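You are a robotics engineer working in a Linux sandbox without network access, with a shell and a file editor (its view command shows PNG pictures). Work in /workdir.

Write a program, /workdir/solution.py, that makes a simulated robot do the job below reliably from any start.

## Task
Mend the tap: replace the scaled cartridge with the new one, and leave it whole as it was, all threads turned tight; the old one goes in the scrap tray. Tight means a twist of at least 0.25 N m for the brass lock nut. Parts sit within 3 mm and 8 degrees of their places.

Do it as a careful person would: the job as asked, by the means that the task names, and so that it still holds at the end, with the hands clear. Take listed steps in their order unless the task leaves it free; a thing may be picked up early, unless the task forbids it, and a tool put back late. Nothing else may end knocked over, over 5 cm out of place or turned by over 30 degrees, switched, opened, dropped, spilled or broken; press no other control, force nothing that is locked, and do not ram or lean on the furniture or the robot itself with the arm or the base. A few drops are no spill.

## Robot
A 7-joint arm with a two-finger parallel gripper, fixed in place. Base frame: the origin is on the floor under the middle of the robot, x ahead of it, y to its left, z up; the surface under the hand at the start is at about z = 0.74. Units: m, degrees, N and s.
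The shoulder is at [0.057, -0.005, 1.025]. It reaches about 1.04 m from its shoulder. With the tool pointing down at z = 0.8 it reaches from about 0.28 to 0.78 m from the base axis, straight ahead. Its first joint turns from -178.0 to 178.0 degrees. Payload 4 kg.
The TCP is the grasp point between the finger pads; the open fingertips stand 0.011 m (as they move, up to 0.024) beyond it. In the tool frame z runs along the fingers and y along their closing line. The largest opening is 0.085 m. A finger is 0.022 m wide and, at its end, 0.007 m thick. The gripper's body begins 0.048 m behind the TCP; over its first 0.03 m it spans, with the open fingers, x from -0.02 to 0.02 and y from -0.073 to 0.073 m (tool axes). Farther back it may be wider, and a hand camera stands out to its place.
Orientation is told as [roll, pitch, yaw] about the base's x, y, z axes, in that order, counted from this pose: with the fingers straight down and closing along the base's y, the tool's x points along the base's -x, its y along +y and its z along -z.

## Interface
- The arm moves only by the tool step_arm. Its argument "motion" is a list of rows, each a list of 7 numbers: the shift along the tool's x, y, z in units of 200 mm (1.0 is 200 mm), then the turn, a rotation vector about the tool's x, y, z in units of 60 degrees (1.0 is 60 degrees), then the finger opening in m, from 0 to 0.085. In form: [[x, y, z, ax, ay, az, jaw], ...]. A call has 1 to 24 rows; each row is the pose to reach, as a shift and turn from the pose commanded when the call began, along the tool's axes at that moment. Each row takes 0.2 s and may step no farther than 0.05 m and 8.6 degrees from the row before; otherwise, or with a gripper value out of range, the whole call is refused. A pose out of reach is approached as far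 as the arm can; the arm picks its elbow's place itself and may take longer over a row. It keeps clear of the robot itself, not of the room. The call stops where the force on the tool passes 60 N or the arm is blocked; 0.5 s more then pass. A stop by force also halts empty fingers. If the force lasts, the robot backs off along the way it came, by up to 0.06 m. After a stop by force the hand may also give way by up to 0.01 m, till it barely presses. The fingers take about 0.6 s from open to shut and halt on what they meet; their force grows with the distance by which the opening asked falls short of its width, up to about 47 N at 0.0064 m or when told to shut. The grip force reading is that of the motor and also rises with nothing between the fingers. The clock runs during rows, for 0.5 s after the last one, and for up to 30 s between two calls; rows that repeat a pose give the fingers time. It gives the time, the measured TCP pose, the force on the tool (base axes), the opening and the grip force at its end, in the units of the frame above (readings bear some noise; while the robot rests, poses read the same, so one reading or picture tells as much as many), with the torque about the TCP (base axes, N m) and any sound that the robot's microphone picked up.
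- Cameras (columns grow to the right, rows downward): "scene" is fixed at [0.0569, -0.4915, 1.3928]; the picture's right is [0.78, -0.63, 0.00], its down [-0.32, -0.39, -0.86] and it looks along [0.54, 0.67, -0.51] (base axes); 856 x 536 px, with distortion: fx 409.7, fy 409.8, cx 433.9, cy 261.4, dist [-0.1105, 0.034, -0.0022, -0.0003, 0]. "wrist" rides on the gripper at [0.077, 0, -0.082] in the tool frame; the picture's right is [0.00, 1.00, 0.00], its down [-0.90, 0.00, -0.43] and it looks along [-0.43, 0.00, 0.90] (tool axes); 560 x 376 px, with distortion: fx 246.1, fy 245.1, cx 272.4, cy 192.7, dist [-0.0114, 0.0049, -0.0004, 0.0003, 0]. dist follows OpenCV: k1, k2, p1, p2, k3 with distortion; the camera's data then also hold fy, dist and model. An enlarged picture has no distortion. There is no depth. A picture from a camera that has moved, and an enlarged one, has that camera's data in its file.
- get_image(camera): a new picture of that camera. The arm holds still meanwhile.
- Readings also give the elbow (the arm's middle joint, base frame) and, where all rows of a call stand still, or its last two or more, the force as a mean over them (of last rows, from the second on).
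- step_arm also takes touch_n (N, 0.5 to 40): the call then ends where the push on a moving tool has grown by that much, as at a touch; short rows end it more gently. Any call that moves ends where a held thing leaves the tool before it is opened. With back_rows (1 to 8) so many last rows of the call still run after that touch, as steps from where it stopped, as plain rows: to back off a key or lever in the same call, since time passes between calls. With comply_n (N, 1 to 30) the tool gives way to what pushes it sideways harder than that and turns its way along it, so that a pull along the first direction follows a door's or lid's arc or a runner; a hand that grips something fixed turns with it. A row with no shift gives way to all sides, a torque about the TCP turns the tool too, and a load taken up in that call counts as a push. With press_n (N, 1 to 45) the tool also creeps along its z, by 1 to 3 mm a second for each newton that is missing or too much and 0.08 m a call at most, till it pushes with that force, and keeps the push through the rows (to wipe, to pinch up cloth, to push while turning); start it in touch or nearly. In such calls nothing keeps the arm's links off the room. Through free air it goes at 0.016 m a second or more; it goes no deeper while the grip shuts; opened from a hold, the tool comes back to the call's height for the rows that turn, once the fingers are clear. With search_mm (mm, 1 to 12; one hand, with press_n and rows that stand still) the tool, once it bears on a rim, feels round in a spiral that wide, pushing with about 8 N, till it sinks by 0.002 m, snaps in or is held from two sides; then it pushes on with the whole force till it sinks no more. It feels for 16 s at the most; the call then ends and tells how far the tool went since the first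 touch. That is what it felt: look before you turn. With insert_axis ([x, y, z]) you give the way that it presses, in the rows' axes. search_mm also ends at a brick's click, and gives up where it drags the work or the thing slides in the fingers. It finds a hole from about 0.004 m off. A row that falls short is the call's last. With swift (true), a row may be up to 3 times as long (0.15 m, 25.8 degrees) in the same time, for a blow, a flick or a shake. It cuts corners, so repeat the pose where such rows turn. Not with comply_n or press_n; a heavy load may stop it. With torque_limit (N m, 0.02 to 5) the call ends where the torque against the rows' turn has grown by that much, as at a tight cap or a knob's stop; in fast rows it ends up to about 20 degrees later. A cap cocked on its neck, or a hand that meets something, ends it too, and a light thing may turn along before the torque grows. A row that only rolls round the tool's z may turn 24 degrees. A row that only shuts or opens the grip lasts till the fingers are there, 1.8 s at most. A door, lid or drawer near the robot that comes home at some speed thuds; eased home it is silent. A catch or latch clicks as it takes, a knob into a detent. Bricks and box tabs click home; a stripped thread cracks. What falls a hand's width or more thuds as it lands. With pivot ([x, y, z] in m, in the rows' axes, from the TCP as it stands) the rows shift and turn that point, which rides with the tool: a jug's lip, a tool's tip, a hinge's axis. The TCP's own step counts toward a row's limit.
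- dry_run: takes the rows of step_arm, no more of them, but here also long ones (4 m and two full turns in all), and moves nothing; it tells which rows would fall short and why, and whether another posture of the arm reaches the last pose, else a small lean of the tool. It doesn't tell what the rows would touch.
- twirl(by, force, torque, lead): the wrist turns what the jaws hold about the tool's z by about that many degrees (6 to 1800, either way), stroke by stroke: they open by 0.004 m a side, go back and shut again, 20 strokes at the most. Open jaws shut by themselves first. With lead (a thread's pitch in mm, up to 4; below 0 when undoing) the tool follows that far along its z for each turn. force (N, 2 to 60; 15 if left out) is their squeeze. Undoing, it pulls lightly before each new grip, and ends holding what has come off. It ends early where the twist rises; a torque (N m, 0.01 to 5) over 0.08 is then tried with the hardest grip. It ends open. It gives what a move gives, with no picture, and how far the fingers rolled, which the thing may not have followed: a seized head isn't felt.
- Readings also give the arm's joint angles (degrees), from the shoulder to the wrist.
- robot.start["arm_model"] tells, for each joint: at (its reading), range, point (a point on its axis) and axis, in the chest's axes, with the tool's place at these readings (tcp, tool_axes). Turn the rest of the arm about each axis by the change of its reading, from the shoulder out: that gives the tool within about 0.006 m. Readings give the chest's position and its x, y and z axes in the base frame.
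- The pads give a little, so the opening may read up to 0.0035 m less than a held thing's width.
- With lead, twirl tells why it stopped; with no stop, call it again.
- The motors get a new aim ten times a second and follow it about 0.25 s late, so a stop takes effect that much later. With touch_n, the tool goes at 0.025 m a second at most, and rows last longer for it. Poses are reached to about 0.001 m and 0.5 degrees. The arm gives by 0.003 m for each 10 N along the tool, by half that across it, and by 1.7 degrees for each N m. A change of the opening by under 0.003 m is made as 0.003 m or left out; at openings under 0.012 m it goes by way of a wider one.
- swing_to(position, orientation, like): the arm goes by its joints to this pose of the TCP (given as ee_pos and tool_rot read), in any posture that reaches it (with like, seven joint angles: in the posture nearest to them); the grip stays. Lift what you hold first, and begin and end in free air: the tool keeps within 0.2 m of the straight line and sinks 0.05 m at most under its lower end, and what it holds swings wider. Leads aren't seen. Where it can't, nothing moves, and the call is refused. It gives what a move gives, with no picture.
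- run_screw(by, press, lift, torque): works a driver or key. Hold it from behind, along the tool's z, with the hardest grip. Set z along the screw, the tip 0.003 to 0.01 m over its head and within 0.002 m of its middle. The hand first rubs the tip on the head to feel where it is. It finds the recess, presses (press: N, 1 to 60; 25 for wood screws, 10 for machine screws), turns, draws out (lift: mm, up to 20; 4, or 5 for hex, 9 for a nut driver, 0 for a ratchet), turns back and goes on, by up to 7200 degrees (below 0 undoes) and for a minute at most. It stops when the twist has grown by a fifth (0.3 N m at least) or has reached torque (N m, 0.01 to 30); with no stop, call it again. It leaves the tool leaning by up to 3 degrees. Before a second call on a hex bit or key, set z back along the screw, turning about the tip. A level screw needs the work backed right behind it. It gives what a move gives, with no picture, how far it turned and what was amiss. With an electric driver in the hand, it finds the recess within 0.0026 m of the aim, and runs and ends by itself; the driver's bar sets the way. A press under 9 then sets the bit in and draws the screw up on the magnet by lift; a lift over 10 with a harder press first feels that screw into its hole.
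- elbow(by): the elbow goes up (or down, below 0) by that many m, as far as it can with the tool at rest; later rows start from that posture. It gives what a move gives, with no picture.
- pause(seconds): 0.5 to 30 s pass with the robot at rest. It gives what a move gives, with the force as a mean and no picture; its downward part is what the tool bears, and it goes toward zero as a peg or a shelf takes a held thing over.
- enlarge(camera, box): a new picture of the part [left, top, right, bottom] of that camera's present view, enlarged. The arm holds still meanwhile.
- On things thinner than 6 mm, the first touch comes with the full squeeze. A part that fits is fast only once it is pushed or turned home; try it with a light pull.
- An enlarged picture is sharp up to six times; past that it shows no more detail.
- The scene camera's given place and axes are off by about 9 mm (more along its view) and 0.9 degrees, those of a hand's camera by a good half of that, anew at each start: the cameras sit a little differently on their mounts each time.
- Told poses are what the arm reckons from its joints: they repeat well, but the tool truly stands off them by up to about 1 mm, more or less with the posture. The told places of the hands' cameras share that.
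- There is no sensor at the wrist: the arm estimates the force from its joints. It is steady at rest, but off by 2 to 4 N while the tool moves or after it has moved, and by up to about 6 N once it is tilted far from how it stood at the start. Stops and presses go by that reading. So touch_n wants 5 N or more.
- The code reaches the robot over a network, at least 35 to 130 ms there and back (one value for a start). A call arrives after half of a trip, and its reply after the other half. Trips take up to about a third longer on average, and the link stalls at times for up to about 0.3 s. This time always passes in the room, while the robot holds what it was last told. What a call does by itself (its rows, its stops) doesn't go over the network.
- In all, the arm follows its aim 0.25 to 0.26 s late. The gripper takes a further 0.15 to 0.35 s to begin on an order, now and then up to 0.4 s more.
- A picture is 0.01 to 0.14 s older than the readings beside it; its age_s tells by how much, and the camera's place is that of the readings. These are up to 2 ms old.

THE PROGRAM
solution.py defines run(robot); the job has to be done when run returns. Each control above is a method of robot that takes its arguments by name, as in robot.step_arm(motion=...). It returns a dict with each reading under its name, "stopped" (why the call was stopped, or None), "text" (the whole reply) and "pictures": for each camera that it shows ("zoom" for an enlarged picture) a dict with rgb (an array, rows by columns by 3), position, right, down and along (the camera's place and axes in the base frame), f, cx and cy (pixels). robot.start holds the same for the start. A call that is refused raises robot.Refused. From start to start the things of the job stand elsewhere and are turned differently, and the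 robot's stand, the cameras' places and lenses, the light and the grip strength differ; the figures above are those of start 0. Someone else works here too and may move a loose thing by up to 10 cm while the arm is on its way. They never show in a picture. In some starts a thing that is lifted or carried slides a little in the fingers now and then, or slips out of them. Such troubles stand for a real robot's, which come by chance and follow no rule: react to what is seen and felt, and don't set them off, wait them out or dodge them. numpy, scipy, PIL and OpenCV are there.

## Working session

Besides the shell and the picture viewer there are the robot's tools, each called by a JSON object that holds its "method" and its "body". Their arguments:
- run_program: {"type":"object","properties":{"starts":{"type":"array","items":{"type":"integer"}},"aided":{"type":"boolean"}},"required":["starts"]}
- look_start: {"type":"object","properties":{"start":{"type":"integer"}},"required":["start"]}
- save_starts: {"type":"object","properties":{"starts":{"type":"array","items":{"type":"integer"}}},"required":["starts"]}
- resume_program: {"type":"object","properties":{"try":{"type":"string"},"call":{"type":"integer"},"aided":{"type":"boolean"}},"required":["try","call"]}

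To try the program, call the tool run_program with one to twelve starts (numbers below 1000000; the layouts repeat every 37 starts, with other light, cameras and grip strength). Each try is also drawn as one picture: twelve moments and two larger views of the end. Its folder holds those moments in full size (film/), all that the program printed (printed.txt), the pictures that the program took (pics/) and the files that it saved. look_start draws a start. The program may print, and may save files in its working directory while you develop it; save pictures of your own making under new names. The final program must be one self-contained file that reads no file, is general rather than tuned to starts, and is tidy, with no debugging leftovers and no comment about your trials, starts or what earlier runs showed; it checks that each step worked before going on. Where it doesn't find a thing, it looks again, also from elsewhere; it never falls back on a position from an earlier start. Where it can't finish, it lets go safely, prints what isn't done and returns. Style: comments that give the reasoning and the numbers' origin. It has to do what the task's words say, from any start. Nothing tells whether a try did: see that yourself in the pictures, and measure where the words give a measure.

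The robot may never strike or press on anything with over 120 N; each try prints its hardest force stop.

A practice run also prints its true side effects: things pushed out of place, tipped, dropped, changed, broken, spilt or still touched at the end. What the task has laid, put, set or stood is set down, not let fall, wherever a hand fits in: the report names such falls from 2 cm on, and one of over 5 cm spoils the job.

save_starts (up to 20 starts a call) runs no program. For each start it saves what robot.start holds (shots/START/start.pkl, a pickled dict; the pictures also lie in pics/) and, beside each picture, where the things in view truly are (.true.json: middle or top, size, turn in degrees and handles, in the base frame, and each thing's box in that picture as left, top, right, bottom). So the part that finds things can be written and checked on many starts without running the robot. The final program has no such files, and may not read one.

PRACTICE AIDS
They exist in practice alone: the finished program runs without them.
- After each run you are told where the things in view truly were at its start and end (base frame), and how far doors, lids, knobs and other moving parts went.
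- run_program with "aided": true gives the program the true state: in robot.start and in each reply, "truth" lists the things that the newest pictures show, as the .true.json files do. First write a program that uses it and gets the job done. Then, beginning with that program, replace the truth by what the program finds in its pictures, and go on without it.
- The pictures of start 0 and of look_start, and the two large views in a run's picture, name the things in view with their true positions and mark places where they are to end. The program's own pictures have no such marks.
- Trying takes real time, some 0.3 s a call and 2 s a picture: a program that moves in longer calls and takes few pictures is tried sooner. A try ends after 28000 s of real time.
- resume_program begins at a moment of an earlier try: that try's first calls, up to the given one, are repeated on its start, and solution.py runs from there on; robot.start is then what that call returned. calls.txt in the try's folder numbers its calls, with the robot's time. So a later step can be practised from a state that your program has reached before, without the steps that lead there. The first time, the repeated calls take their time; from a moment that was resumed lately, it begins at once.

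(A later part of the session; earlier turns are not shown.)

```bash
cd /workdir && cat src/i_job.py
```

```text
# ---------------------------------------------------------------------------------------------------- handling parts

class Hands(Bench):
    """Picks parts up, turns them the right way up and sets them down."""

    SPARE = 0.018  # the fingers open 9 mm wider than a part on each side

    def grip(self, name, handle, pose):
        """Shuts the fingers, and checks by their opening that they hold the part."""
        opening = self.arm.jaw
        self.arm.to(jaw=0.0).wait(1)
        self.go()
        if abs(self.arm.reading["opening"] - handle.width) > 0.0035:
            self.arm.to(jaw=opening).wait(1)
            self.go()
            raise Setback(f"the fingers didn't find the {name}")
        self.held, self.handle = name, handle
        self.take_as(np.linalg.inv(tool_frame(self.arm.reading)) @ pose)
        self.places.pop(name, None)

    def handle_point(self):
        return np.array([self.handle.x, 0, self.handle.low + 0.011])

    def take_as(self, in_hand):
        """The fingers centre the handle between them, whatever a picture says."""
        self.in_hand = shifted(in_hand, (0, -moved(in_hand, self.handle_point())[1], 0))

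    def release(self, pose, spare=SPARE):
        self.places[self.held], self.held = pose, None
        self.arm.to(jaw=self.handle.span + spare).wait(1)
        self.go()

    def rise(self, by, step=0.02):
        self.arm.to(self.raised(self.arm.pose(), self.arm.pos[2] + by), step=step)
        self.go()

    def reach_down(self, tool):
        """The last of the way to a grasp, by touch."""
        self.arm.to(tool, step=0.01).wait(1)
        if self.go(touch_n=7):
            raise Setback("the fingers met something on the way down")

    def regard(self):
        """Looks how the held part lies in the fingers. It can only slide along the pads and swing between them."""
        shape, tool = PARTS[self.held].shape, tool_frame(self.arm.reading)
        pivot = frame((0.011 - reach_of_tips(self.handle.width)) * UP)
        was = moved(tool @ self.in_hand, self.handle_point())
        view = self.zoom(was, 0.1)
        best = (0.0, self.in_hand)
        for swings in ([0], range(-120, 121, 12)):
            for swing, slide in itertools.product(swings, (0.0, 0.005, 0.01)):
                pose = frame(-slide * UP) @ tool @ pivot @ frame(pitch=swing) @ np.linalg.inv(pivot) @ self.in_hand
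                pose = refine([view], shape, pose, [0, 1, 2, 4], tool[:3, :3])
                share, length = match([view], shape, pose)
                best = max(best, (share * min(1.0, length / 150), np.linalg.inv(tool) @ pose), key=lambda b: b[0])
            if best[0] > 0.38:
                break
        change = np.linalg.inv(self.in_hand) @ best[1]
        self.note(view, best, change)
        # The picture tells the place across its line of sight to 1 mm and the tilt to 2 degrees, and the depth less well.
        # The grasp was surer than that, so only a clear change counts.
        sight = (was - view.eye()) / np.linalg.norm(was - view.eye())
        drift = np.linalg.norm(np.cross(moved(tool @ best[1], self.handle_point()) - was, sight))
        if best[0] > 0.25 and (drift > 0.002 or tilt_of(change) > 4):
            self.take_as(best[1])

    def lean(self):
        """By how much the held part's axis is pitched in the tool's frame."""
        return heading((self.in_hand[2, 2], self.in_hand[0, 2]))

    def spots(self):
        """Free places in front of the tap, where the arm is at ease: those with 0.11 m round them first, nearest first."""
        middle = self.arm.bearing(self.tap[:3, 3])
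        places = np.array([self.arm.shoulder[:2] + r * unit(middle + a) for r in np.arange(0.38, 0.6, 0.025) for a in range(-54, 55, 3)])
        free = self.inland[1][self.inland[0].cells(places)]
        for shape, pose in self.things():
            outline = moved(pose, shape.filling)[:, :2]
            free = np.minimum(free, np.linalg.norm(places[:, None] - outline, axis=2).min(axis=1))
        order = np.argsort(np.linalg.norm(places - self.tap[:2, 3], axis=1) + 10 * np.maximum(0.11 - free, 0))
        return places[order][:40]

    def placing(self, spots, pitches, twists, roll=0.0):
        """The first tool pose that has room and sets the held part on one of the spots, or None."""
        name, shape = self.held, PARTS[self.held].shape
        for pitch, xy, twist in itertools.product(pitches, spots, twists):
            pose = frame((0, 0, 0), self.arm.bearing(xy) + twist, pitch, roll) @ self.in_hand
            corners = moved(pose, shape.corners)
            middle = corners[corners[:, 2].argmin(), :2] - 0.06 * unit(heading(np.cross(pose[:3, 1], UP))) \
                if name == "lever" and pose[2, 0] < -0.35 else (corners.min(axis=0) + corners.max(axis=0))[:2] / 2
            pose = shape.resting(shifted(pose, at(xy - middle, 0)), self.level(xy))
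            tool = pose @ np.linalg.inv(self.in_hand)
            if self.room(tool, self.handle.width) > 0.004 and self.fits(tool, self.handle.span + (0.004 if roll else self.SPARE)):
                return tool
        return None

    def touch_down(self, tool):
        """Lowers the held part till it bears, and checks that this is where it should."""
        self.travel(self.raised(tool, tool[2, 3] + 0.035))
        self.arm.to(shifted(tool, 0.012 * UP), step=0.015).to(shifted(tool, -0.015 * UP), step=0.005)
        if not self.go(touch_n=6) or self.arm.here()[2] > tool[2, 3] + 0.014:
            self.rise(0.03)
            raise Setback(f"the {self.held} didn't come to rest where it should")
        return tool_frame(self.arm.reading) @ self.in_hand

    def roll_flat(self, pose):
        """With the lever's tip on the bench, the hub goes down in an arc about it and swings between the pads."""
        tool, corners = self.arm.pose(), moved(pose, LEVER.corners)
        tip, pivot = corners[corners[:, 2].argmin()], (0.011 - reach_of_tips(self.handle.width)) * UP
        angle, (yaw, pitch, _) = tilt_of(pose) - 20, self.arm.angles
        for share in np.linspace(0, 1, 3 + int(angle / 5)):
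            swing = frame(tip)
            swing[:3, :3] = Rotation.from_rotvec(-share * angle * pose[:3, 1], degrees=True).as_matrix()
            swing = swing @ frame(-tip)
            upright = frame((0, 0, 0), yaw, pitch * (1 - share))
            # 2 mm deeper gives the tip about 4 N to grip the bench with.
            self.arm.to(shifted(upright, moved(swing @ tool, pivot) - moved(upright, pivot) - 0.002 * UP))
        self.go()
        return swing @ pose

    def park(self):
        """Sets the held part down on a free place, as near to upright as the hand can lean: 40 degrees toward
        the camera or 65 away from it. A round part that is upside down goes on its side and is gripped anew."""
        name, handle, lean, roll = self.held, self.handle, self.lean(), 0.0
        twists = sorted(range(60, 301, 30), key=lambda t: abs(t - (180 if name == "lever" else self.arm.twist(self.arm.pose()))))
        if handle is FACES:
            # From its side the lever tips onto its foot at 31 degrees.
            pitches, roll = [0], 45 * np.sign(self.in_hand[1, 2])
        elif name == "lever":
            arm_ahead = self.in_hand[1, 1] > 0
            pitches = [np.clip(-lean, -low, high) for low, high in ((40, 65), (30, 45))]
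            pitches = [-50 if arm_ahead else 65] + pitches if abs(lean) > 100 else pitches
            pitches = [wrap(180 - lean)] if handle is ARM and abs(lean) > 100 else pitches
            twists = twists if arm_ahead else [60, 300, 90, 270]
        else:
            pitches = [p for p in (wrap(rest - lean) for rest in (0, 90, -90, 180)) if -42 < p < 67]
        tool = self.placing(self.spots(), pitches, twists, roll)
        if tool is None:
            raise Setback(f"there is no room to set the {name} down")
        pose = self.touch_down(tool)
        if handle is HUB and pose[2, 0] < -0.35:
            pose = self.roll_flat(pose)
        if PARTS[name].rests is ROUND and abs(tilt_of(pose) - 90) < 10:
            # It would roll along the closing line, so the fingers stay round it while the hand leans over.
            self.release(pose, 0.007)
            upward = pose[:3, 2] @ frame(yaw=self.arm.angles[0])[:3, 0] > 0
            self.arm.to(grasp(handle, pose, self.arm.angles[0], 55 if upward else -35), turn=6.0).wait(1)
            self.go()
            self.grip(name, handle, pose)
            self.rise(0.04)
            return self.park()
        if roll:
            self.release(pose, 0.004)
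            self.arm.to(moved(self.arm.pose(), 0.04 * UP), step=0.01)
        else:
            self.release(pose)
        return self.rise(0.05)

    def grasps(self, name, pose):
        """The ways to take a loose part, as (handle, tool), the best first."""
        part, outward = PARTS[name], self.arm.bearing(pose[:3, 3]) + 180
        upright, aside = tilt_of(pose) < 30, name == "lever" and abs(pose[2, 1]) > 0.7
        if name == "lever" or 30 < tilt_of(pose) < 150:
            line = pose[:3, 2 if aside else 1] if name == "lever" else np.cross(UP, pose[:3, 2])
            yaws = [heading(line) - 90, heading(line) + 90]
        else:
            yaws = [outward + turn for turn in sorted(range(-135, 136, 15), key=abs)]
        ways = []
        for (spare, handle), yaw in itertools.product(enumerate([FACES] if aside else part.handles), yaws):
            lean = heading((pose[2, 2], pose[:2, 2] @ unit(yaw)))
            plain = [(lean if upright else 0) + more for more in (0, 15, 30, 45, -20, 60)]
            # A part that has to be turned over is taken with the hand leaning one way, to be set down leaning the other.
            righting = [p for p in (55, -35, 62, -40, 50, -28) if abs(lean) > 135 or (lean > 0) == (p > 0)]
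            for rank, pitch in enumerate(plain if upright or aside or name == OLD or handle is ARM else righting + plain):
                tool = grasp(handle, pose, yaw, pitch)
                usable = name == OLD or self.at_seat(name, handle, np.linalg.inv(tool) @ pose) is not None
                ways.append((rank + 2.5 * (not usable) + 3 * spare, len(ways), handle, tool))
        return [way[2:] for way in sorted(ways, key=lambda way: way[:2])]

    def at_seat(self, name, handle, in_hand):
        """The tool's pose that seats a part held like this, or None if the hand would be askew or out of its range."""
        if handle is not PARTS[name].handles[0] or tilt_of(in_hand) > 4 or abs(in_hand[0, 3]) > 0.004:
            return None
        tool = self.seat(name) @ np.linalg.inv(in_hand)
        if PARTS[name].rests is ROUND:
            twist = 325 if name == "nut" else 180
            spin = self.arm.bearing(self.tap[:3, 3]) + twist - heading(tool[:, 0])
            return self.seat(name) @ frame(yaw=spin) @ np.linalg.inv(in_hand)
        return tool if 42 < self.arm.twist(tool) < 318 else None

    def pick(self, name, view):
        """Takes up a part that the view has just shown. Where it is tight, the fingers open less wide."""
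        shape, pose = PARTS[name].shape, self.places[name]
        ways = itertools.product(((self.SPARE, 0.006), (0.008, 0.002)), self.grasps(name, pose))
        for (spare, gap), (handle, tool) in ways:
            if self.fits(tool, handle.span + spare, gap):
                break
        else:
            raise Setback(f"the hand has no room to take the {name}")
        self.travel(self.above(tool, moved(pose, shape.corners)[:, 2].max() + 0.012), handle.span + spare)
        # A second look from here tells whether it is still there, and from another side where exactly.
        close = self.zoom(moved(pose, (handle.x, 0, 0.02)), 0.11)
        now = refine([view, close], shape, pose, [0, 1, 5], reaches=(2, 1.2, 0.8, 0.6))
        self.note(close, match([close], shape, now), np.linalg.inv(pose) @ now)
        if match([close], shape, now)[0] < 0.22:
            raise Setback(f"the {name} is no longer where it was")
        turn = heading((now @ np.linalg.inv(pose))[:, 0]) if name == "lever" else 0.0
        yaw, pitch, _ = self.arm.state(tool)[3:]
        self.reach_down(grasp(handle, now, yaw + turn, pitch))
        self.grip(name, handle, now)
        self.rise(0.03)

    def above(self, tool, z):
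        """The pose, raised till the fingertips are at that z."""
        return self.raised(tool, tool[2, 3] + z - moved(tool, hand_points(0.05))[:, 2].min())


# ---------------------------------------------------------------------------------------------------- the job

class Job(Hands):
    """The steps of the repair. Each one starts from whatever state an earlier attempt has left."""

    def strain(self, sign, limit, done):
        """Pulls (1) or pushes (-1) ever harder, up to a limit in N, till done() says so. The arm is a spring of
        2 N/mm or less upward, and stiffer across, where it is eased by 0.12 mm for each N that it feels."""
        arm = self.arm
        for _ in range(10):
            force = arm.force()
            missing = limit + sign * force[2]
            if missing < 2:
                return False
            arm.to(arm.pos + np.r_[force[:2] * 0.12 * MM, sign * np.clip(missing / 2.2, 2, 11) * MM], step=0.004).wait(2)
            self.go()
            if done():
                return True
        return False

    def grip_on_tap(self, name, twist):
        """Grips a part on the tap. The fingers draw the hand to the tap's axis, which corrects its place along their line."""
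        arm, handle, seat = self.arm, PARTS[name].handles[0], self.seat(name)
        yaw = heading(seat[:, 0]) if name == "lever" else arm.bearing(seat[:3, 3]) + twist
        tool = grasp(handle, seat, yaw, 0)
        # Far out the shoulder has little to spare: at 0.69 m it pulls with 14 N, where a push fit may need 25. Leaning
        # the hand toward the base takes weight off it; 3 degrees for each cm beyond 0.56 m keeps the pull above that.
        lean = min(40.0, 300 * (np.linalg.norm(seat[:2, 3] - arm.shoulder[:2]) - 0.56))
        if name in ("lever", "shroud") and lean > 0:
            tool = grasp(handle, seat, yaw if name == "lever" else arm.bearing(seat[:3, 3]) + 180, lean)
        self.travel(self.above(tool, seat[2, 3] + PARTS[name].shape.corners[:, 2].max() + 0.016), handle.span + self.SPARE)
        self.reach_down(tool)
        try:
            self.grip(name, handle, seat)
        except Setback:
            self.places.pop(name, None)
            raise
        self.centre()

    def centre(self):
        line = np.r_[unit(self.arm.angles[0] + 90), 0]
        shift = 0.7 * line * (line @ (self.arm.here() - self.tap[:3, 3]))
        self.move_tap(shifted(self.tap, shift))
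        self.arm.to(self.over_tap(self.arm.pos[2]))

    def over_tap(self, z):
        """The TCP's place at this z that has the held part on the tap's axis."""
        offset = self.arm.pose()[:3, :3] @ moved(self.in_hand, self.handle_point())
        return np.r_[self.tap[:2, 3] - offset[:2], z]

    def regrip_nut(self, twist, turned):
        """Lets go of the nut, turns back to this twist and grips again; 'turned' is how far it is from tight."""
        arm = self.arm
        pose = shifted(self.seat("nut"), np.clip(turned, 0, THREAD) / 360 * PITCH * UP)
        arm.to(np.r_[self.tap[:2, 3], arm.here()[2]])
        self.release(pose)
        arm.to(grasp(self.handle, pose, arm.bearing(arm.pos) + twist, 0), turn=22.0).wait(1)
        self.go()
        self.grip("nut", self.handle, pose)
        self.centre()

    def unscrew(self):
        """Strokes of 290 degrees under a pull of about 7 N, till the nut follows the pull."""
        arm = self.arm
        for stroke in range(1, 7):
            low = arm.here()[2]
            arm.to(np.r_[self.tap[:2, 3], low + 0.004]).to(yaw=arm.bearing(arm.pos) + 325, turn=22.0)
            self.go()
            if arm.here()[2] > low + 0.003:
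                arm.to(np.r_[self.tap[:2, 3], low + 0.009], step=0.003).wait(1)
                self.go()
                if arm.here()[2] > low + 0.007:
                    return True
            self.regrip_nut(35, 290 * stroke)
        return False

    def screw(self):
        """Strokes under a light push till the twist rises. Tells whether that came at the thread's end and stayed."""
        arm, turned = self.arm, 0.0
        while turned < THREAD + 450:
            start = arm.angles[0]
            end = arm.bearing(arm.pos) + 35
            arm.to(np.r_[self.tap[:2, 3], arm.here()[2] - 0.003])
            self.go()
            # Fast rows overshoot a stop, so the last of the thread is taken slowly.
            arm.to(yaw=np.clip(start - (THREAD - 70 - turned), end, start), turn=22.0).to(yaw=end, turn=5.0)
            stopped = self.go(torque_limit=TIGHT)
            turned += start - arm.angles[0]
            if stopped:
                # A true stop comes again at once; the reading's noise does not.
                start = arm.angles[0]
                arm.to(yaw=start - 12, turn=1.5).wait(1)
                if self.go(torque_limit=TIGHT):
                    return turned > THREAD - 120
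                turned += 12
            self.regrip_nut(325, THREAD - turned)
        return False

    def lift_off(self, name):
        """Frees a part from the tap and lifts it clear."""
        arm = self.arm
        self.grip_on_tap(name, 35 if name == "nut" else 90)
        low = arm.here()[2]
        if not (self.unscrew() if name == "nut" else self.strain(1, 45, lambda: arm.here()[2] > low + 0.008)):
            arm.to(self.over_tap(arm.here()[2]))
            self.release(self.seat(name))
            raise Setback(f"the {name} doesn't come off")
        self.lift_clear()

    def lift_clear(self):
        arm, part = self.arm, PARTS[self.held]
        foot = (tool_frame(arm.reading) @ self.in_hand)[2, 3]
        arm.to(self.over_tap(arm.here()[2] + max(0.0, BENCH + part.entry + 0.008 - foot)), step=0.01).wait(1)
        self.go()
        self.regard()

    def locate(self, name):
        """Gives a picture of a loose part. One that isn't on the bench may have fallen back onto the tap."""
        if self.on_tap(name):
            return None
        view = self.find(name)
        if not view:
            self.places[name] = self.seat(name)
        return view

    def take_off(self, name):
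        if not self.locate(name):
            self.lift_off(name)
            self.park()

    def scrap(self):
        """Puts the old cartridge into the tray, and looks that it is in."""
        view = self.locate(OLD)
        if view and self.in_tray():
            return
        if view:
            self.pick(OLD, view)
            self.regard()
        else:
            self.lift_off(OLD)
        if not self.see_tray():
            raise Setback("the scrap tray is nowhere to be seen")
        spots = [moved(self.tray, (x, y, 0))[:2] for x, y in ((0, 0), (0.03, 0), (-0.03, 0), (0, 0.015), (0, -0.015))]
        flat = min((wrap(rest - self.lean()) for rest in (0, 90, -90)), key=abs)
        twists = sorted(range(60, 301, 30), key=lambda t: abs(t - 180))
        # For a far tray the hand leans; up to 30 degrees the cartridge drops back onto its foot.
        tool = self.placing(spots, [flat + more for more in (0, 8, 16, 24, 32)], twists)
        if tool is None:
            raise Setback("the hand can't reach into the tray")
        self.release(self.touch_down(tool))
        self.rise(0.05)
        if not (self.find(OLD) and self.in_tray()):
            raise Setback("the old cartridge isn't in the tray")

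    def see_tray(self):
        if self.tray is not None:
            self.hover(self.tray[:2, 3] - 0.03 * unit(self.arm.bearing(self.tray[:3, 3])), (0.27, 0.31, 0.35))
            if self.spot_tray([self.look()]):
                return True
        return any(self.spot_tray([self.view_from(station)]) for station in self.stations)

    def in_tray(self):
        """Checked against a new picture, since someone may have moved the tray."""
        self.spot_tray([self.look()])
        return all(self.level(moved(self.places[OLD], height * UP)[:2]) == TRAY_FLOOR for height in (0.0, 0.06))

    def lower_onto_tap(self, name, tool):
        """Lowers the part by touch. On a rim it feels round for the hole, and then turns a little for key or square."""
        arm = self.arm

        def high():
            # The nut stays on top of its thread, and the push fits stop up to 4 mm above their seats.
            return arm.here()[2] - tool[2, 3] > (0.0075 if name == "nut" else 0.0055)

        arm.to(shifted(tool, -0.004 * UP), step=0.005)
        self.go(touch_n=7)
        if high():
            arm.wait(3)
            self.go(press_n=10, search_mm=3)
            arm.sync()
        if high() and name in (NEW, "lever"):
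            yaw = arm.angles[0]
            for turn in (6, -6):
                if high():
                    arm.to(arm.here() - 0.005 * UP).to(yaw=yaw + turn, turn=2.0).to(yaw=yaw, turn=3.0)
                    arm.to(np.r_[arm.pos[:2], tool[2, 3] - 0.003], step=0.005)
                    self.go(touch_n=7)
        if high():
            self.lift_clear()
            raise Setback(f"the {name} doesn't go on")

    def press_home(self, name):
        """Smooth pads slide at 25 N, so the fingertips press from above. Tells whether the part is home."""
        arm = self.arm
        # Shut fingers meet the hub or the stem; 30 mm apart they meet the shroud beside its hole.
        opening, top, limit = {"lever": (0.0, 0.026, 50), "shroud": (0.03, 0.0324, 50), NEW: (0.0, 0.0705, 15)}[name]
        tool = frame(moved(self.seat(name), (top + reach_of_tips(opening)) * UP), arm.angles[0])
        arm.to(shifted(tool, 0.014 * UP), step=0.015).wait(1)
        self.go()
        arm.to(jaw=opening).wait(1)
        self.go()
        arm.to(shifted(tool, -0.004 * UP), step=0.004)
        touched = self.go(touch_n=6)
        snapped = "snap" in arm.heard or (touched and self.strain(-1, limit, lambda: "snap" in arm.heard))
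        arm.to(np.r_[self.tap[:2, 3], arm.here()[2] - 0.002], step=0.01).wait(1)
        self.go()
        excess = arm.here()[2] - tool[2, 3]
        self.note(None, (name, 'press', snapped, excess), None)
        arm.to(shifted(tool, 0.02 * UP), step=0.015)
        self.go()
        return touched and abs(excess) < 0.0028 and (snapped or name == NEW or self.holds_fast(name))

    def holds_fast(self, name):
        """A light pull of about 6 N, which a part that is only stuck on follows."""
        arm = self.arm
        self.grip_on_tap(name, 180)
        low = arm.here()[2]
        loose = self.strain(1, 7, lambda: arm.here()[2] > low + 0.0015)
        arm.to(self.over_tap(low), step=0.004)
        self.release(self.seat(name))
        return not loose

    def put_on(self, name):
        arm, part = self.arm, PARTS[name]
        for _ in range(5):
            view = self.locate(name)
            if view:
                self.pick(name, view)
                self.regard()
            else:
                self.lift_off(name)
            tool = self.at_seat(name, self.handle, self.in_hand) if view else None
            if tool is not None:
                self.travel(self.raised(tool, tool[2, 3] + part.entry - part.seat + 0.013))
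                self.regard()
                tool = self.at_seat(name, self.handle, self.in_hand)
            if tool is not None:
                break
            self.park()
        else:
            raise Setback(f"the {name} can't be brought square into the fingers")
        # Nut and shroud pass the stem with 8 mm to spare, so they need to feel only from the neck down.
        arm.to(shifted(tool, (0.034 if part.rests is ROUND else part.entry - part.seat + 0.004) * UP), step=0.01).wait(2)
        self.go()
        self.lower_onto_tap(name, tool)
        done = self.screw() if name == "nut" else "snap" in arm.heard
        self.release(self.seat(name))
        if name != "nut":
            done = self.press_home(name) or done
        self.rise(0.03)
        if not done:
            raise Setback(f"the {name} isn't home")

    def inspect(self):
        """Clears the hand away and checks from above that the lever sits as it did."""
        self.travel(self.stations[-1], 0.085)
        view = self.zoom(moved(self.seat("lever"), (0.035, 0, 0.02)), 0.15)
        pose = refine([view], LEVER, self.seat("lever"), [0, 1, 5])
        off = np.linalg.inv(self.seat("lever")) @ pose
        self.note(view, match([view], LEVER, pose), off)
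        if match([view], LEVER, pose)[0] < 0.25 or np.linalg.norm(off[:3, 3]) > 0.003 or abs(heading(off[:, 0])) > 6:
            raise Setback("the lever doesn't sit as it did")

    def recover(self):
        """Brings the hand back to free air, empty."""
        arm = self.arm
        arm.queue = []
        arm.sync()
        if self.held:
            pose = tool_frame(arm.reading) @ self.in_hand
            if np.linalg.norm(pose[:3, 3] - self.seat(self.held)[:3, 3]) > 0.008:
                self.rise(0.02)
                self.regard()
                return self.park()
            self.release(self.seat(self.held))
        return self.rise(0.05)

    def attempt(self, step, *names):
        for _ in range(8):
            try:
                step(*names)
                return True
            except Setback as setback:
                print(f"Setback: {setback}.")
            for _ in range(3):
                try:
                    self.recover()
                    break
                except Setback as setback:
                    print(f"Setback: {setback}.")
        return False

    def note(self, view, score, change):
        pass

    def mend(self):
        steps = [("find the tap", self.survey)]
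        steps += [(f"take the {name} off", self.take_off, name) for name in ("lever", "shroud", "nut")]
        steps += [("put the old cartridge in the tray", self.scrap)]
        steps += [(f"put the {name} on", self.put_on, name) for name in (NEW, "nut", "shroud", "lever")]
        steps += [("check the tap", self.inspect)]
        for index, (_, *step) in enumerate(steps):
            if not self.attempt(*step):
                print("Not done: " + "; ".join(left[0] for left in steps[index:]) + ".")
                return
        print("The tap is mended, and the old cartridge is in the tray.")
```

```bash
cd /workdir && cat src/c_view.py src/d_fit.py src/e_camera.py src/f_colour.py
```

```text
# ---------------------------------------------------------------------------------------------------- pictures

class Grid:
    """A square patch of a level plane: rows run along the base's x, columns along its y."""

    def __init__(self, centre, half, cell):
        self.cell = cell
        self.size = 2 * int(round(half / cell)) + 1
        self.corner = np.array(centre[:2], float) - cell * (self.size // 2)
        self.xy = self.place(np.stack(np.indices((self.size, self.size)), axis=-1))

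    def place(self, row_col):
        return self.corner + self.cell * np.asarray(row_col, float)

    def cells(self, xy):
        return tuple(np.clip(np.rint((np.asarray(xy) - self.corner) / self.cell).astype(int), 0, self.size - 1).T)

    def blobs(self, mask, least):
        """The places of the cells of each patch of at least that many square mm, the largest first."""
        count, labels, stats, _ = cv2.connectedComponentsWithStats(mask.astype(np.uint8))
        areas = stats[:, cv2.CC_STAT_AREA] * (self.cell / MM) ** 2
        return [self.xy[labels == k] for k in np.argsort(-areas) if k > 0 and areas[k] >= least]


def disc(size):
    return cv2.getStructuringElement(cv2.MORPH_ELLIPSE, (size, size))


def tool_frame(reading):
    roll, pitch, yaw = reading["tool_rot"]
    return frame(reading["ee_pos"], yaw, pitch, roll)


def camera_frame(picture):
    pose = frame(picture["position"])
    pose[:3, :3] = Rotation.from_matrix(np.column_stack([picture[k] for k in ("right", "down", "along")])).as_matrix()
    return pose


class View:
    """A picture of the hand camera."""

    def __init__(self, picture, camera, opening):
        self.picture, self.rgb, self.camera, self.opening = picture, picture["rgb"], camera, opening
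        self.told = camera_frame(picture)
        self.tool = self.told @ np.linalg.inv(camera.in_tool)
        self.focal = np.array([picture["f"], picture.get("fy", picture["f"])])
        self.centre = np.array([picture["cx"], picture["cy"]])
        self.dist = np.array(picture.get("dist", np.zeros(5)), float)
        self.found_edges = None

    def pose(self):
        return self.told @ self.camera.error

    def eye(self):
        return self.pose()[:3, 3]

    def project(self, points):
        pose = self.pose()
        local = (np.asarray(points, float) - pose[:3, 3]) @ pose[:3, :3]
        depth = np.maximum(local[..., 2], 1e-3)
        x, y = np.clip(local[..., 0] / depth, -3, 3), np.clip(local[..., 1] / depth, -3, 3)
        k1, k2, p1, p2, k3 = self.dist
        r2 = x * x + y * y
        gain = 1 + r2 * (k1 + r2 * (k2 + r2 * k3))
        bent = np.stack([x * gain + 2 * p1 * x * y + p2 * (r2 + 2 * x * x),
                         y * gain + 2 * p2 * x * y + p1 * (r2 + 2 * y * y)], axis=-1)
        return self.centre + self.focal * bent

    def on_level(self, pixels, height=0.0):
        """Where these pixels' rays meet the level that high above the bench."""
        matrix = np.array([[self.focal[0], 0, self.centre[0]], [0, self.focal[1], self.centre[1]], [0, 0, 1]])
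        flat = cv2.undistortPoints(np.asarray(pixels, float).reshape(-1, 1, 2), matrix, self.dist).reshape(-1, 2)
        pose = self.pose()
        rays = np.c_[flat, np.ones(len(flat))] @ pose[:3, :3].T
        return pose[:2, 3] + rays[:, :2] * ((BENCH + height - pose[2, 3]) / rays[:, 2:])

    def flat(self, image, grid, height=0.0):
        """The image, as it lies on the level that high above the bench."""
        pixels = self.project(np.dstack([grid.xy, np.full(grid.xy.shape[:2], BENCH + height)])).astype(np.float32)
        return cv2.remap(image, pixels[..., 0], pixels[..., 1], cv2.INTER_LINEAR)

    def covered(self, shape, pose):
        """Mask of the pixels that a thing covers."""
        mask = np.zeros(self.rgb.shape[:2], np.uint8)
        for corners in shape.solids:
            cv2.fillConvexPoly(mask, cv2.convexHull(self.project(moved(pose, corners)).astype(np.int32)), 1)
        return mask

    def clear(self, spare=0.007):
        """Mask of the pixels that the hand does not hide, from boxes round its pads, knuckles and palm."""
        mask = np.ones(self.rgb.shape[:2], np.uint8)
        if self.opening is None:
            return mask
        pad, tip, wide = self.opening / 2, reach_of_tips(self.opening) + spare, 0.011 + spare
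        for side in (1, -1):
            for x, ys, zs in ((wide, (pad - spare, pad + 0.018 + spare), (-tip, 0.025)),
                              (wide + 0.009, (pad + 0.002 - 2 * spare, 0.08), (0.008, 0.05)), (0.02, (0.0, 0.08), (0.047, 0.06))):
                corners = moved(self.tool, block((-x, x), side * np.array(ys), zs))
                cv2.fillConvexPoly(mask, cv2.convexHull(self.project(corners).astype(np.int32)), 0)
        return mask

    def edges(self):
        """Per pixel a complex number: its size (0 to 1) tells of a crisp edge, its angle is twice that of the edge's
        normal. Stains, grain and shadows are soft, so the slope at 3 px is taken off the slope at 1 px."""
        if self.found_edges is None:
            tone, slopes = np.sqrt(self.rgb.astype(np.float32) + 8), []
            for sigma in (1.0, 3.0):
                soft = cv2.GaussianBlur(tone, (0, 0), sigma)
                slopes.append(((cv2.Sobel(soft, -1, 1, 0) + 1j * cv2.Sobel(soft, -1, 0, 1)) ** 2).sum(axis=2))
            fine, coarse = np.sqrt(np.abs(slopes))
            crisp, clear = np.maximum(fine - coarse, 0), self.clear(0.002)
            size = crisp / (crisp + 1.5 * np.median(fine) + 0.05) * clear
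            self.found_edges = (size * slopes[0] / (fine ** 2 + 1e-9)).astype(np.complex64), clear, crisp
        return self.found_edges


# ---------------------------------------------------------------------------------------------------- fitting shapes

def sample(image, pixels):
    pixels = pixels.astype(np.float32).reshape(len(pixels), -1, 2)
    if np.iscomplexobj(image):
        return sample(image.real, pixels) + 1j * sample(image.imag, pixels)
    return cv2.remap(np.ascontiguousarray(image), pixels[..., 0], pixels[..., 1], cv2.INTER_LINEAR)


def drawn(view, shape, pose):
    """The shape's outline in a view, where the hand doesn't hide it: points, pixels, normals and lengths in mm."""
    points, ways, lengths = shape.outline(pose, view.eye())
    pixels = view.project(points)
    along = view.project(points + ways * MM) - pixels
    size = np.linalg.norm(along, axis=1) + 1e-9
    lengths = lengths * size * np.linalg.norm(points - view.eye(), axis=1) / (view.focal[0] * MM)
    keep = sample(view.edges()[1], pixels)[:, 0] > 0
    return points[keep], pixels[keep], ((along[:, 1] - 1j * along[:, 0]) / size)[keep], lengths[keep]


def across(view, pixels, normals, offsets):
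    """How well the picture's edges agree with the outline, at these offsets (px) along its normals."""
    spots = pixels[:, None] + offsets[None, :, None] * np.stack([normals.real, normals.imag], axis=1)[:, None]
    found = sample(view.edges()[0], spots) * np.conj(normals ** 2)[:, None]
    return np.maximum(found.real - np.abs(found.imag), 0), spots


def scan(view, shape, poses, reach, cell=0.0016):
    """Slides each pose over the level square within reach; gives the best place for each, the best first."""
    blur = cell * view.focal[0] / np.linalg.norm(poses[0][:3, 3] - view.eye())
    edges = view.edges()[0]
    soft = np.pad(cv2.GaussianBlur(edges.real.copy(), (0, 0), 0.7 * blur) + 1j * cv2.GaussianBlur(edges.imag.copy(), (0, 0), 0.7 * blur), 1)
    shifts = Grid((0, 0), reach, cell).xy.reshape(-1, 2).astype(np.float32)
    found = []
    for pose in poses:
        points, pixels, normals, lengths = drawn(view, shape, pose)
        if len(points) < 20:
            continue
        some = slice(None, None, 1 + len(points) // 130)
        points, pixels, weights = points[some], pixels[some], (np.conj(normals ** 2) * lengths)[some] * some.step
        # Each point slides at its own rate, which keeps the perspective right.
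        rates = np.stack([view.project(points + step) - view.project(points - step) for step in np.eye(3)[:2] * 0.01], axis=-1)
        spots = (pixels[..., None].astype(np.float32) + 1.5 + (rates / 0.02).astype(np.float32) @ shifts.T).astype(np.int32)
        scores = (weights.astype(np.complex64) @ soft[spots[:, 1].clip(0, len(soft) - 1), spots[:, 0].clip(0, soft.shape[1] - 1)]).real
        found.append((scores.max() / np.sqrt(lengths.sum()), shifted(pose, np.r_[shifts[scores.argmax()], 0])))
    return [pose for _, pose in sorted(found, key=lambda f: -f[0])]


def refine(views, shape, pose, free, axes=np.eye(3), reaches=(4, 3, 2, 1.2, 0.8, 0.6)):
    """Pulls the outline onto the nearest edges, sought within a shrinking reach (mm). 'free' numbers the motions
    allowed: 0 to 2 are shifts along the axes, 3 to 5 turns about them."""
    for reach in reaches:
        rows, gaps = [], []
        for view in views:
            points, pixels, normals, lengths = drawn(view, shape, pose)
            if len(points) < 10:
                continue
            scale = MM * view.focal[0] / np.linalg.norm(pose[:3, 3] - view.eye())
            offsets = np.linspace(-1, 1, 25) * max(reach * scale, 2.0)
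            agree, spots = across(view, pixels, normals, offsets)
            best = (agree * np.sqrt(sample(view.edges()[2], spots)) * np.exp(-(offsets / offsets[-1]) ** 2)).argmax(axis=1)
            weight = np.sqrt(lengths) * agree[np.arange(len(best)), best] / scale
            motions = [a * MM for a in axes.T] + [np.cross(a, points - pose[:3, 3]) * np.radians(1) for a in axes.T]
            rates = [((view.project(points + motions[k]) - pixels) @ [1, 1j] * np.conj(normals)).real for k in free]
            rows.append(np.column_stack(rates) * weight[:, None])
            gaps.append(offsets[best] * weight)
        if not rows:
            break
        rows, gaps, step = np.concatenate(rows), np.concatenate(gaps), np.zeros(6)
        for _ in range(3):
            trust = rows / (1 + ((gaps - rows @ step[free]) / (0.4 * reach)) ** 2)[:, None]
            step[free] = np.linalg.solve(trust.T @ rows + 0.02 * np.eye(len(free)), trust.T @ gaps)
        pose = shifted(pose, axes @ step[:3] * MM)
        pose[:3, :3] = Rotation.from_rotvec(axes @ step[3:], degrees=True).as_matrix() @ pose[:3, :3]
    return pose


def match(views, shape, pose):
    """The share of the outline that lies within 0.4 mm of an edge, and the outline's length in mm."""
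    hit = whole = 0.0
    for view in views:
        _, pixels, normals, lengths = drawn(view, shape, pose)
        if len(pixels):
            scale = MM * view.focal[0] / np.linalg.norm(pose[:3, 3] - view.eye())
            hit += lengths @ across(view, pixels, normals, np.linspace(-1, 1, 5) * max(0.4 * scale, 0.7))[0].max(axis=1)
            whole += lengths.sum()
    return hit / max(whole, 60.0), whole


def best_fit(views, shape, poses, reach, free, cell=0.0016, tries=6):
    """The pose that explains most edges, with its matched share. A share of 0.15 is what chance gives."""
    best = (-np.inf, 0.0, None)
    for pose in scan(views[-1], shape, poses, reach, cell)[:tries]:
        pose = refine(views, shape, pose, free)
        share, length = match(views, shape, pose)
        best = max(best, ((share - 0.15) * length, share, pose), key=lambda b: b[0])
    return best[2], best[1]


class Camera:
    """The hand camera sits a little off its told place. Only with the right error do all views agree about the
    bench's stains and grain, and do the open pads show where they are."""

    def __init__(self, start):
        self.in_tool = np.linalg.inv(tool_frame(start)) @ camera_frame(start["pictures"]["wrist"])
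        self.error = np.eye(4)
        self.seen, self.pairs = [], []

    def add(self, view, wood):
        eye = view.eye()
        grid = Grid(eye, min(0.5, 1.3 * (eye[2] - BENCH)), 0.0012)
        grey = cv2.cvtColor(view.flat(view.rgb, grid), cv2.COLOR_RGB2GRAY)
        mask = cv2.morphologyEx(view.flat(wood, grid), cv2.MORPH_CLOSE, np.ones((15, 15), np.uint8))
        mask = cv2.erode(mask * view.flat(view.clear(), grid), np.ones((15, 15), np.uint8))
        keys, words = cv2.SIFT_create(1500, contrastThreshold=0.012).detectAndCompute(grey, mask)
        if len(keys) < 10:
            return
        # OpenCV's SIFT tells places a quarter pixel too far down and right.
        spots = grid.place(np.array([k.pt[::-1] for k in keys]) - 0.25)
        pixels = view.project(np.c_[spots, np.full(len(spots), BENCH)])
        for other, other_pixels, other_words in self.seen:
            near = np.linalg.norm(spots[:, None] - other.on_level(other_pixels)[None], axis=2) < 0.05
            found = cv2.BFMatcher().knnMatch(words, other_words, k=2, mask=near.astype(np.uint8))
            good = np.array([(m[0].queryIdx, m[0].trainIdx) for m in found
                             if len(m) == 2 and m[0].distance < 0.7 * m[1].distance])
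            if len(good) >= 8:
                self.pairs.append((view, pixels[good[:, 0]], other, other_pixels[good[:, 1]]))
        self.seen.append((view, pixels, words))

    def solve(self):
        """Matches are good to about 0.8 mm; the told place to about 6 mm and 0.6 degrees."""
        def misfit(error, pads=None):
            self.error = frame(error[3:] * 0.006 if pads is None else (0, 0, 0), *error[:3] * 0.6)
            if pads is not None:
                self.error[:3, 3] = np.linalg.inv(self.in_tool)[:3, 3] - self.error[:3, :3] @ pads
            return np.concatenate([(a.on_level(pa) - b.on_level(pb)).ravel() / 0.0008 for a, pa, b, pb in self.pairs] + [error])

        rough = least_squares(misfit, np.zeros(6), loss="soft_l1", f_scale=2.0, bounds=(-3, 3)).x
        misfit(rough)
        # The bench leaves the camera's shift unsure by 2 mm. The pads pin it, and the bench then tells the turn alone.
        pads = []
        for view, _, _ in self.seen:
            bare = View(view.picture, self, None)
            pose = refine([bare], PADS, view.tool, [0, 1], view.pose()[:3, :3], reaches=(4, 3, 2, 1, 1))
            pads.append(moved(np.linalg.inv(view.pose()), pose[:3, 3]))
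        pads = np.median(pads, axis=0)
        misfit(least_squares(misfit, rough[:3], loss="cauchy", bounds=(-3.5, 3.5), args=(pads,)).x, pads)


# ---------------------------------------------------------------------------------------------------- colours

def tints(rgb):
    """log(R / G), log(B / G) and log(G). Shade changes only the last, a colour cast only shifts the first two."""
    red, green, blue = np.log(cv2.GaussianBlur(rgb.astype(np.float32), (0, 0), 1.0) + 6).transpose(2, 0, 1)
    return np.dstack([red - green, blue - green, green])


class Colours:
    """Tells colours by how they differ from the bench's wood, which lies under the hand at the start."""

    def __init__(self, view):
        grid = Grid(view.tool[:3, 3], 0.25, 0.004)
        near = view.flat(tints(view.rgb), grid)[view.flat(view.clear(), grid) > 0]
        # Floor, robot and paper are greyer than the wood, stains and shadows darker.
        near = near[near[:, 1] <= np.median(near[:, 1])]
        self.wood = np.median(near[near[:, 2] >= np.median(near[:, 2])], axis=0)

    def masks(self, view):
        red, blue, light = (tints(view.rgb) - self.wood).transpose(2, 0, 1)
        clear = view.clear() > 0
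        wood = (np.abs(red) < 0.13) & (np.abs(blue) < 0.17) & clear
        light = light - (np.median(light[wood]) if wood.any() else 0.0)
        found = {"wood": wood, "red": red > 0.55, "blue": (red < -0.27) & (blue - red > 0.85), "brass": blue < -0.35,
                 "dark": (red < -0.13) & (blue > 0.24) & (light < -0.3), "paper": (blue > 0.15) & (red < 0) & (light > -0.1)}
        return {name: (mask & clear).astype(np.uint8) for name, mask in found.items()}

    def patches(self, view, colour, least, height):
        """Patches of a colour that have the bench's wood round them, unlike bricks, floor and the leaflet's drawings."""
        masks, grid = self.masks(view), Grid(view.eye(), 0.7, 0.002)
        wood, seen = view.flat(masks["wood"], grid, height), view.flat(view.clear(), grid, height)
        mask = cv2.morphologyEx(view.flat(masks[colour], grid, height), cv2.MORPH_CLOSE, np.ones((5, 5), np.uint8))
        found = []
        for cells in grid.blobs(mask, least):
            inside = np.zeros_like(mask)
            cv2.fillConvexPoly(inside, cv2.convexHull(np.rint((cells - grid.corner) / grid.cell).astype(np.int32)[:, ::-1]), 1)
            around = (cv2.dilate(inside, np.ones((31, 31), np.uint8)) > inside) & (seen > 0)
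            if np.ptp(cells, axis=0).max() < 0.3 and wood[around].sum() > 0.4 * around.sum():
                found.append(cells)
        return found
```

```bash
cd /workdir && cat dev/main.py dev/full.py dev/e_pull.py dev/mk.sh dev/lg.sh dev/x.sh dev/lib.py dev/t_g.py
```

```text
import warnings; warnings.filterwarnings("ignore",message="Gimbal")
def _a(p): return np.round(Rotation.from_matrix(p[:3,:3]).as_euler('xyz',degrees=True),1).tolist()
def _m(p,z=0): return np.round((p[:3,3]-[0,0,z])*1000,1).tolist()
def spy_on(robot):
    import builtins
    spy=Spy(robot); g=globals(); bf=g['best_fit']
    def best(views,shape,*a,**k):
        p,s=bf(views,shape,*a,**k); nm=[n for n,v in g.items() if v is shape][0]
        spy.say('   fit',nm,round(s,2),*((_m(p,BENCH),_a(p),int(match(views,shape,p)[1])) if p is not None else ())); return p,s
    g['best_fit']=best
    def note(self,view,score,change):
        f=sys._getframe(1).f_code.co_name
        spy.say('   note',f,[round(float(x),4) if isinstance(x,(float,np.floating)) else x for x in score if np.ndim(x)==0],*((_m(change),_a(change)) if change is not None else ()))
        if self.held and spy.truth: spy.tell({OLD:'scaled'}.get(self.held,self.held))
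    Job.note=note
    def pr(*a): spy.say('>>>',*a); builtins.print(f'[{spy.n}]',*a)
    g['print']=pr
    run_=Arm.run
    return spy
def keep_state(job,spy):
    """State after every attempt, for resumed runs."""
    att=job.attempt
    def attempt(*a):
        r=att(*a); spy.say('=== done',a[0].__name__,*a[1:],r,'tap',_m(job.tap,BENCH) if job.tap is not None else None)
        if a[0].__name__=='survey' and r:
            st=dict(err=job.camera.error,in_tool=job.camera.in_tool,wood=job.colours.wood,at_start=[(v.picture,v.opening) for v in job.at_start],stations=job.stations,
                    grid=(job.inland[0].corner,job.inland[0].cell),inland=job.inland[1],leaflet=job.leaflet,first=job.latest.picture,shoulder=job.arm.shoulder,
                    start={k:v for k,v in spy.start.items() if k not in('pictures','truth')})
            pickle.dump(st,open('state_survey.pkl','wb')); spy.say('   leaflet',job.leaflet is not None and (_m(job.leaflet,BENCH),_a(job.leaflet)),'cam',_m(job.camera.error),_a(job.camera.error),'new',job.places.get(NEW,np.eye(4))[:2,3])
        pickle.dump({k:getattr(job,k) for k in('tap','tray','places')},open(f'state_{spy.n:03d}.pkl','wb'))
        return r
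    job.attempt=attempt
def revive(spy,folder,n,now=True):
    """A Job as it was after call n of an earlier try."""
    st=pickle.load(open(f'/workdir/runs/{folder}/state_survey.pkl','rb')); real=spy.start
    spy.start=dict(st['start'],pictures={'wrist':st['first']}); job=Job(spy); spy.start=real
    job.camera.error=st['err']; job.colours.wood=st['wood']; job.stations=st['stations']; job.leaflet=st['leaflet']
    job.at_start=[View(p,job.camera,o) for p,o in st['at_start']]
    g=Grid((0,0),0.7,st['grid'][1]); g=Grid(st['grid'][0]-g.corner,0.7,g.cell); job.inland=(g,st['inland'])
    job.__dict__.update(pickle.load(open(f'/workdir/runs/{folder}/state_{n:03d}.pkl','rb')))
    if now:
        job.arm.reading=real if 'ee_pos' in real else spy.pause(seconds=0.5); job.arm.sync(); job.arm.jaw=0.0 if job.held else min(0.085,job.arm.reading['opening'])
    return job
def guarded(spy,f):
    import traceback
    try: f()
    except Exception as e:
        spy.say(traceback.format_exc()); print('CRASH',repr(e)[:200])
def run(robot):
    spy=spy_on(robot); job=Job(spy); keep_state(job,spy); guarded(spy,job.mend)
def run(robot):
    spy=spy_on(robot); job=Job(spy); keep_state(job,spy); guarded(spy,lambda: test(job,spy))
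def test(job,spy):
    arm=job.arm
    job.attempt(job.survey); job.attempt(job.take_off,'lever'); job.attempt(job.take_off,'shroud')
    h=PARTS['nut'].handles[0]; seat=job.seat('nut')
    for lean in (0,38):
        tool=grasp(h,seat,arm.bearing(seat[:3,3])+180,lean)
        job.travel(job.above(tool,0.74+0.165),0.066); job.reach_down(tool); job.grip('nut',h,seat)
        for el in (0,-0.1,-0.1):
            if el:
                r=spy.elbow(by=el); arm.reading=r; arm.sync(); spy.say(r['joint angles'],r['elbow'])
            low=arm.pos.copy()
            for k in range(3):
                arm.to(arm.pos+0.008*UP,step=.004).wait(2); s=arm.run(); spy.say(arm.reading['joint angles'],arm.reading['elbow'])
                if s: break
            arm.to(low,step=.008); arm.run()
        job.release(seat); job.rise(0.05)
        r=spy.elbow(by=0.3); arm.reading=r; arm.sync()
#!/bin/bash
cd /workdir; cat src/[a-y]_*.py dev/log.py "$@" > solution.py; python3 -m py_compile solution.py && python3 -m pyflakes solution.py 2>/dev/null; wc -l solution.py
#!/bin/bash
# compact view of a log: dir from to
awk -v a=${2:-0} -v b=${3:-9999} '{ if ($1 ~ /^[0-9]+$/) n=$1; if (n>=a && n<=b) print }' /workdir/runs/$1/log.txt | sed -e "s/, / /g; s/stopped in row/STOP/; s/the force on the tool changed by as much as was asked.*/touch/; s/: the commanded.*//; s/-0\.0\b/0/g; s/\b0\.0\b/0/g; s/chrome //; s/^     T/  T/" | cut -c1-${4:-200}
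#!/bin/bash
cd /workdir; f=$1; shift; cat src/[a-y]_*.py dev/lib.py $f > /tmp/x.py; python3 /tmp/x.py "$@"

import pickle,glob,time,sys
from PIL import Image,ImageDraw
def load(f): return pickle.load(open(f,'rb'))
class Run:
    def __init__(s,name,cal=(2,4)):
        s.name=name; d=s.raw(0); st=dict(d['reading'],pictures=d['pictures']); s.start=st
        s.cam=Camera(st)
        s.col=Colours(s.view(0))
        for n in (0,)+tuple(cal): v=s.view(n); s.cam.add(v,s.col.masks(v)['wood'])
        s.cam.solve()
    def raw(s,n): return load(glob.glob(f'runs/{s.name}/p{n:03d}_*.pkl')[0])
    def nums(s,tag): return sorted(int(f.split('/p')[-1][:3]) for f in glob.glob(f'runs/{s.name}/p*{tag}*.pkl'))
    def view(s,n):
        d=s.raw(n); p=d['pictures']; v=View(p.get('zoom') or p['wrist'],s.cam,d['reading']['opening']); v.truth={t['name']:t for t in d['truth'] or []}; v.zoom='zoom' in p; v.n=n; v.reading=d['reading']; return v
def overlay(view,items,k=1,text=''):
    im=Image.fromarray(view.rgb).resize((560*k,376*k),Image.LANCZOS); d=ImageDraw.Draw(im)
    for shape,pose in items:
        if pose is None: continue
        for u,v in (drawn(view,shape,pose)[1]+.5)*k: d.point((u,v),fill=(0,255,0)); d.point((u+1,v),fill=(0,255,0))
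    d.text((3,3),text,fill=(255,255,0)); return im
def sheet(ims,cols,w=560,out='pics/a.png'):
    h=w*ims[0].size[1]//ims[0].size[0]; W=Image.new('RGB',(cols*w,-(-len(ims)//cols)*h))
    for k,i in enumerate(ims): W.paste(i.resize((w,h),Image.LANCZOS),(k%cols*w,k//cols*h))
    W.save(out)
def ang(p): return np.round(Rotation.from_matrix(p[:3,:3]).as_euler('xyz',degrees=True),1)
def mm(p): return np.round((p[:3,3]-[0,0,BENCH])*1000,1)
np.set_printoptions(suppress=True,linewidth=200)
class Run10(Run):
    def __init__(s,k):
        s.name=f'010_start{k}'; s.start=load(f'runs/{s.name}/vA.pkl'); s.cam=Camera(s.start); s.T={}
        for n in 'ABC': s.cam.add(s.view(n))
        s.cam.solve()
    def view(s,n):
        d=load(f'runs/{s.name}/v{n}.pkl'); p=d['pictures']; v=View(p.get('zoom') or p['wrist'],s.cam,0.085); v.truth={t['name']:t for t in d['truth'] or []}; s.T.update(v.truth); v.n=n; return v
class RunS(Run):
    """A run of the full program, with its own calibration."""
    def __init__(s,name):
        s.name=name; d=s.raw(0); s.start=dict(d['reading'],pictures=d['pictures']); s.cam=Camera(s.start); s.st=load(f'runs/{name}/state_survey.pkl'); s.cam.error=s.st['err']
class FakeRobot:
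    Refused=RuntimeError
    def __init__(s,st): s.start=st
    def dry_run(s,**k): return {'text':'every row is in reach'}
def offline(folder,n):
    st=load(f'runs/{folder}/state_survey.pkl'); job=Job(FakeRobot(dict(st['start'],pictures={'wrist':st['first']})))
    job.camera.error=st['err']; job.colours.wood=st['wood']; job.stations=st['stations']; job.leaflet=st['leaflet']
    job.at_start=[View(p,job.camera,o) for p,o in st['at_start']]
    g=Grid((0,0),0.7,st['grid'][1]); g=Grid(st['grid'][0]-g.corner,0.7,g.cell); job.inland=(g,st['inland'])
    job.__dict__.update(load(f'runs/{folder}/state_{n:03d}.pkl')); return job
J=offline('017_start55',120)
for name in (NEW,'lever'):
  pose=J.places[name]
  for h,t in J.grasps(name,pose):
    if J.fits(t,h.span+0.018,0.006):
        print(name,h.width,mm(t),ang(t),'tw',round(J.arm.twist(t)))
        J.held,J.handle,J.in_hand=name,h,np.linalg.inv(t)@pose; del J.places[name]
        J.touch_down=lambda tool: (print('   place',mm(tool),ang(tool),round(J.arm.twist(tool)),'part',ang(tool@J.in_hand),round(tilt_of(tool@J.in_hand)),round((tool@J.in_hand)[2,0],2)),1/0)
        try: J.park()
        except (ZeroDivisionError,Setback) as e: print('  ',e) if isinstance(e,Setback) else 0
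        J.places[name]=pose; J.held=None
```

```bash
cd /workdir && cat dev/log.py && dev/mk.sh dev/main.py dev/e_pull.py
```

```text
# ---------------------------------------------------------------- development only
import pickle, sys
class Spy:
    """Logs every call and keeps every picture."""
    def __init__(s, robot):
        s.r=robot; s.start=robot.start; s.Refused=robot.Refused; s.n=0; s.tag=''; s.truth={}; s.f=open('log.txt','w'); s.last=robot.start
        s.keep(robot.start,'start')
    def say(s,*a):
        s.f.write(" ".join(str(x) for x in a)+"\n"); s.f.flush()
    def keep(s,r,name):
        for t in r.get('truth') or []:
            if 'centre' in t: s.truth[t['name']]=t
        if r['pictures']:
            pics={k:v for k,v in r['pictures'].items() if k!='scene' or name!='start'}
            pickle.dump(dict(pictures=pics,truth=r.get('truth'),reading={k:v for k,v in s.last.items() if k not in('pictures','truth')}),open(f'p{s.n:03d}_{name}.pkl','wb'))
    def __getattr__(s,name):
        def call(**kw):
            r=getattr(s.r,name)(**kw); s.n+=1
            tag=[]; f=sys._getframe(1)
            while f and len(tag)<2:
                if f.f_code.co_name not in('run','call','look','zoom','grip','release','<lambda>','<module>','send','go','attempt','mend','travel','view_from','<listcomp>','<genexpr>'): tag.append(f.f_code.co_name)
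                f=f.f_back
            if 'ee_pos' in r:
                s.last=r
                keys=('mean force','time','ee_pos','tool_rot','ft_','opening','grip_force','joint angles','elbow','chest','joints allow')
                x=[l[:110] for l in r['text'].split('\n') if not l.startswith(keys)]
                o={k:v for k,v in kw.items() if k not in('motion','swift')}
                p=r['ee_pos']
                s.say(s.n,tag[0],f"t{r['time']} n{len(kw.get('motion',[]))} [{p[0]*1e3:.1f} {p[1]*1e3:.1f} {(p[2]-.74)*1e3:.1f}]",r['tool_rot'],'F',r.get('mean force',r['ft_force']),'Tz',r['ft_torque'][2],'op',round(r['opening']*1e3,1),round(r['grip_force']),'q7',round(r['joint angles'][6]),o or '',x or '')
            if name=='dry_run': s.say(s.n,'dry',r['text'][:90]); return r
            s.keep(r,'_'.join(tag[::-1]))
            return r
        return call
    def tell(s,*names):
        for n,t in s.truth.items():
            if any(k in n for k in names): s.say('     T',n,t['centre'],t['yaw'],'tilt',t['tilt'],t['foot_top_z'])
1554 solution.py
```

{"method": "run_program", "body": {"starts": [24], "aided": true}}

```text
start 24: the program ran to its end; ended at 166 s after 86 calls; force stops 0; side effects: none; picture: runs/018_start24/film.png
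truly, at the start (base frame, m): new cartridge middle [0.686, -0.151, 0.775], turned 10.0 degrees; chrome dome shroud middle [0.75, 0.0, 0.861], turned -90.0 degrees; chrome mixer lever middle [0.713, 0.0, 0.897], turned -90.0 degrees; scrap tray top [0.707, 0.262, 0.744], turned -103.0 degrees
truly, at the end (base frame, m): new cartridge middle [0.686, -0.151, 0.775], turned 10.0 degrees; brass lock nut middle [0.75, 0.0, 0.856], turned -90.0 degrees; chrome dome shroud middle [0.555, -0.105, 0.756], turned -102.0 degrees; chrome mixer lever middle [0.564, 0.105, 0.75], turned -94.0 degrees; scaled cartridge middle [0.749, 0.0, 0.86], turned -90.0 degrees; scrap tray top [0.707, 0.262, 0.744], turned -103.0 degrees; scrap tray middle [0.707, 0.262, 0.755], turned -103.0 degrees; mixer tap leaflet middle [1.021, -0.167, 0.873], turned -88.0 degrees
[23] Setback: the lever slipped out of the fingers.
```

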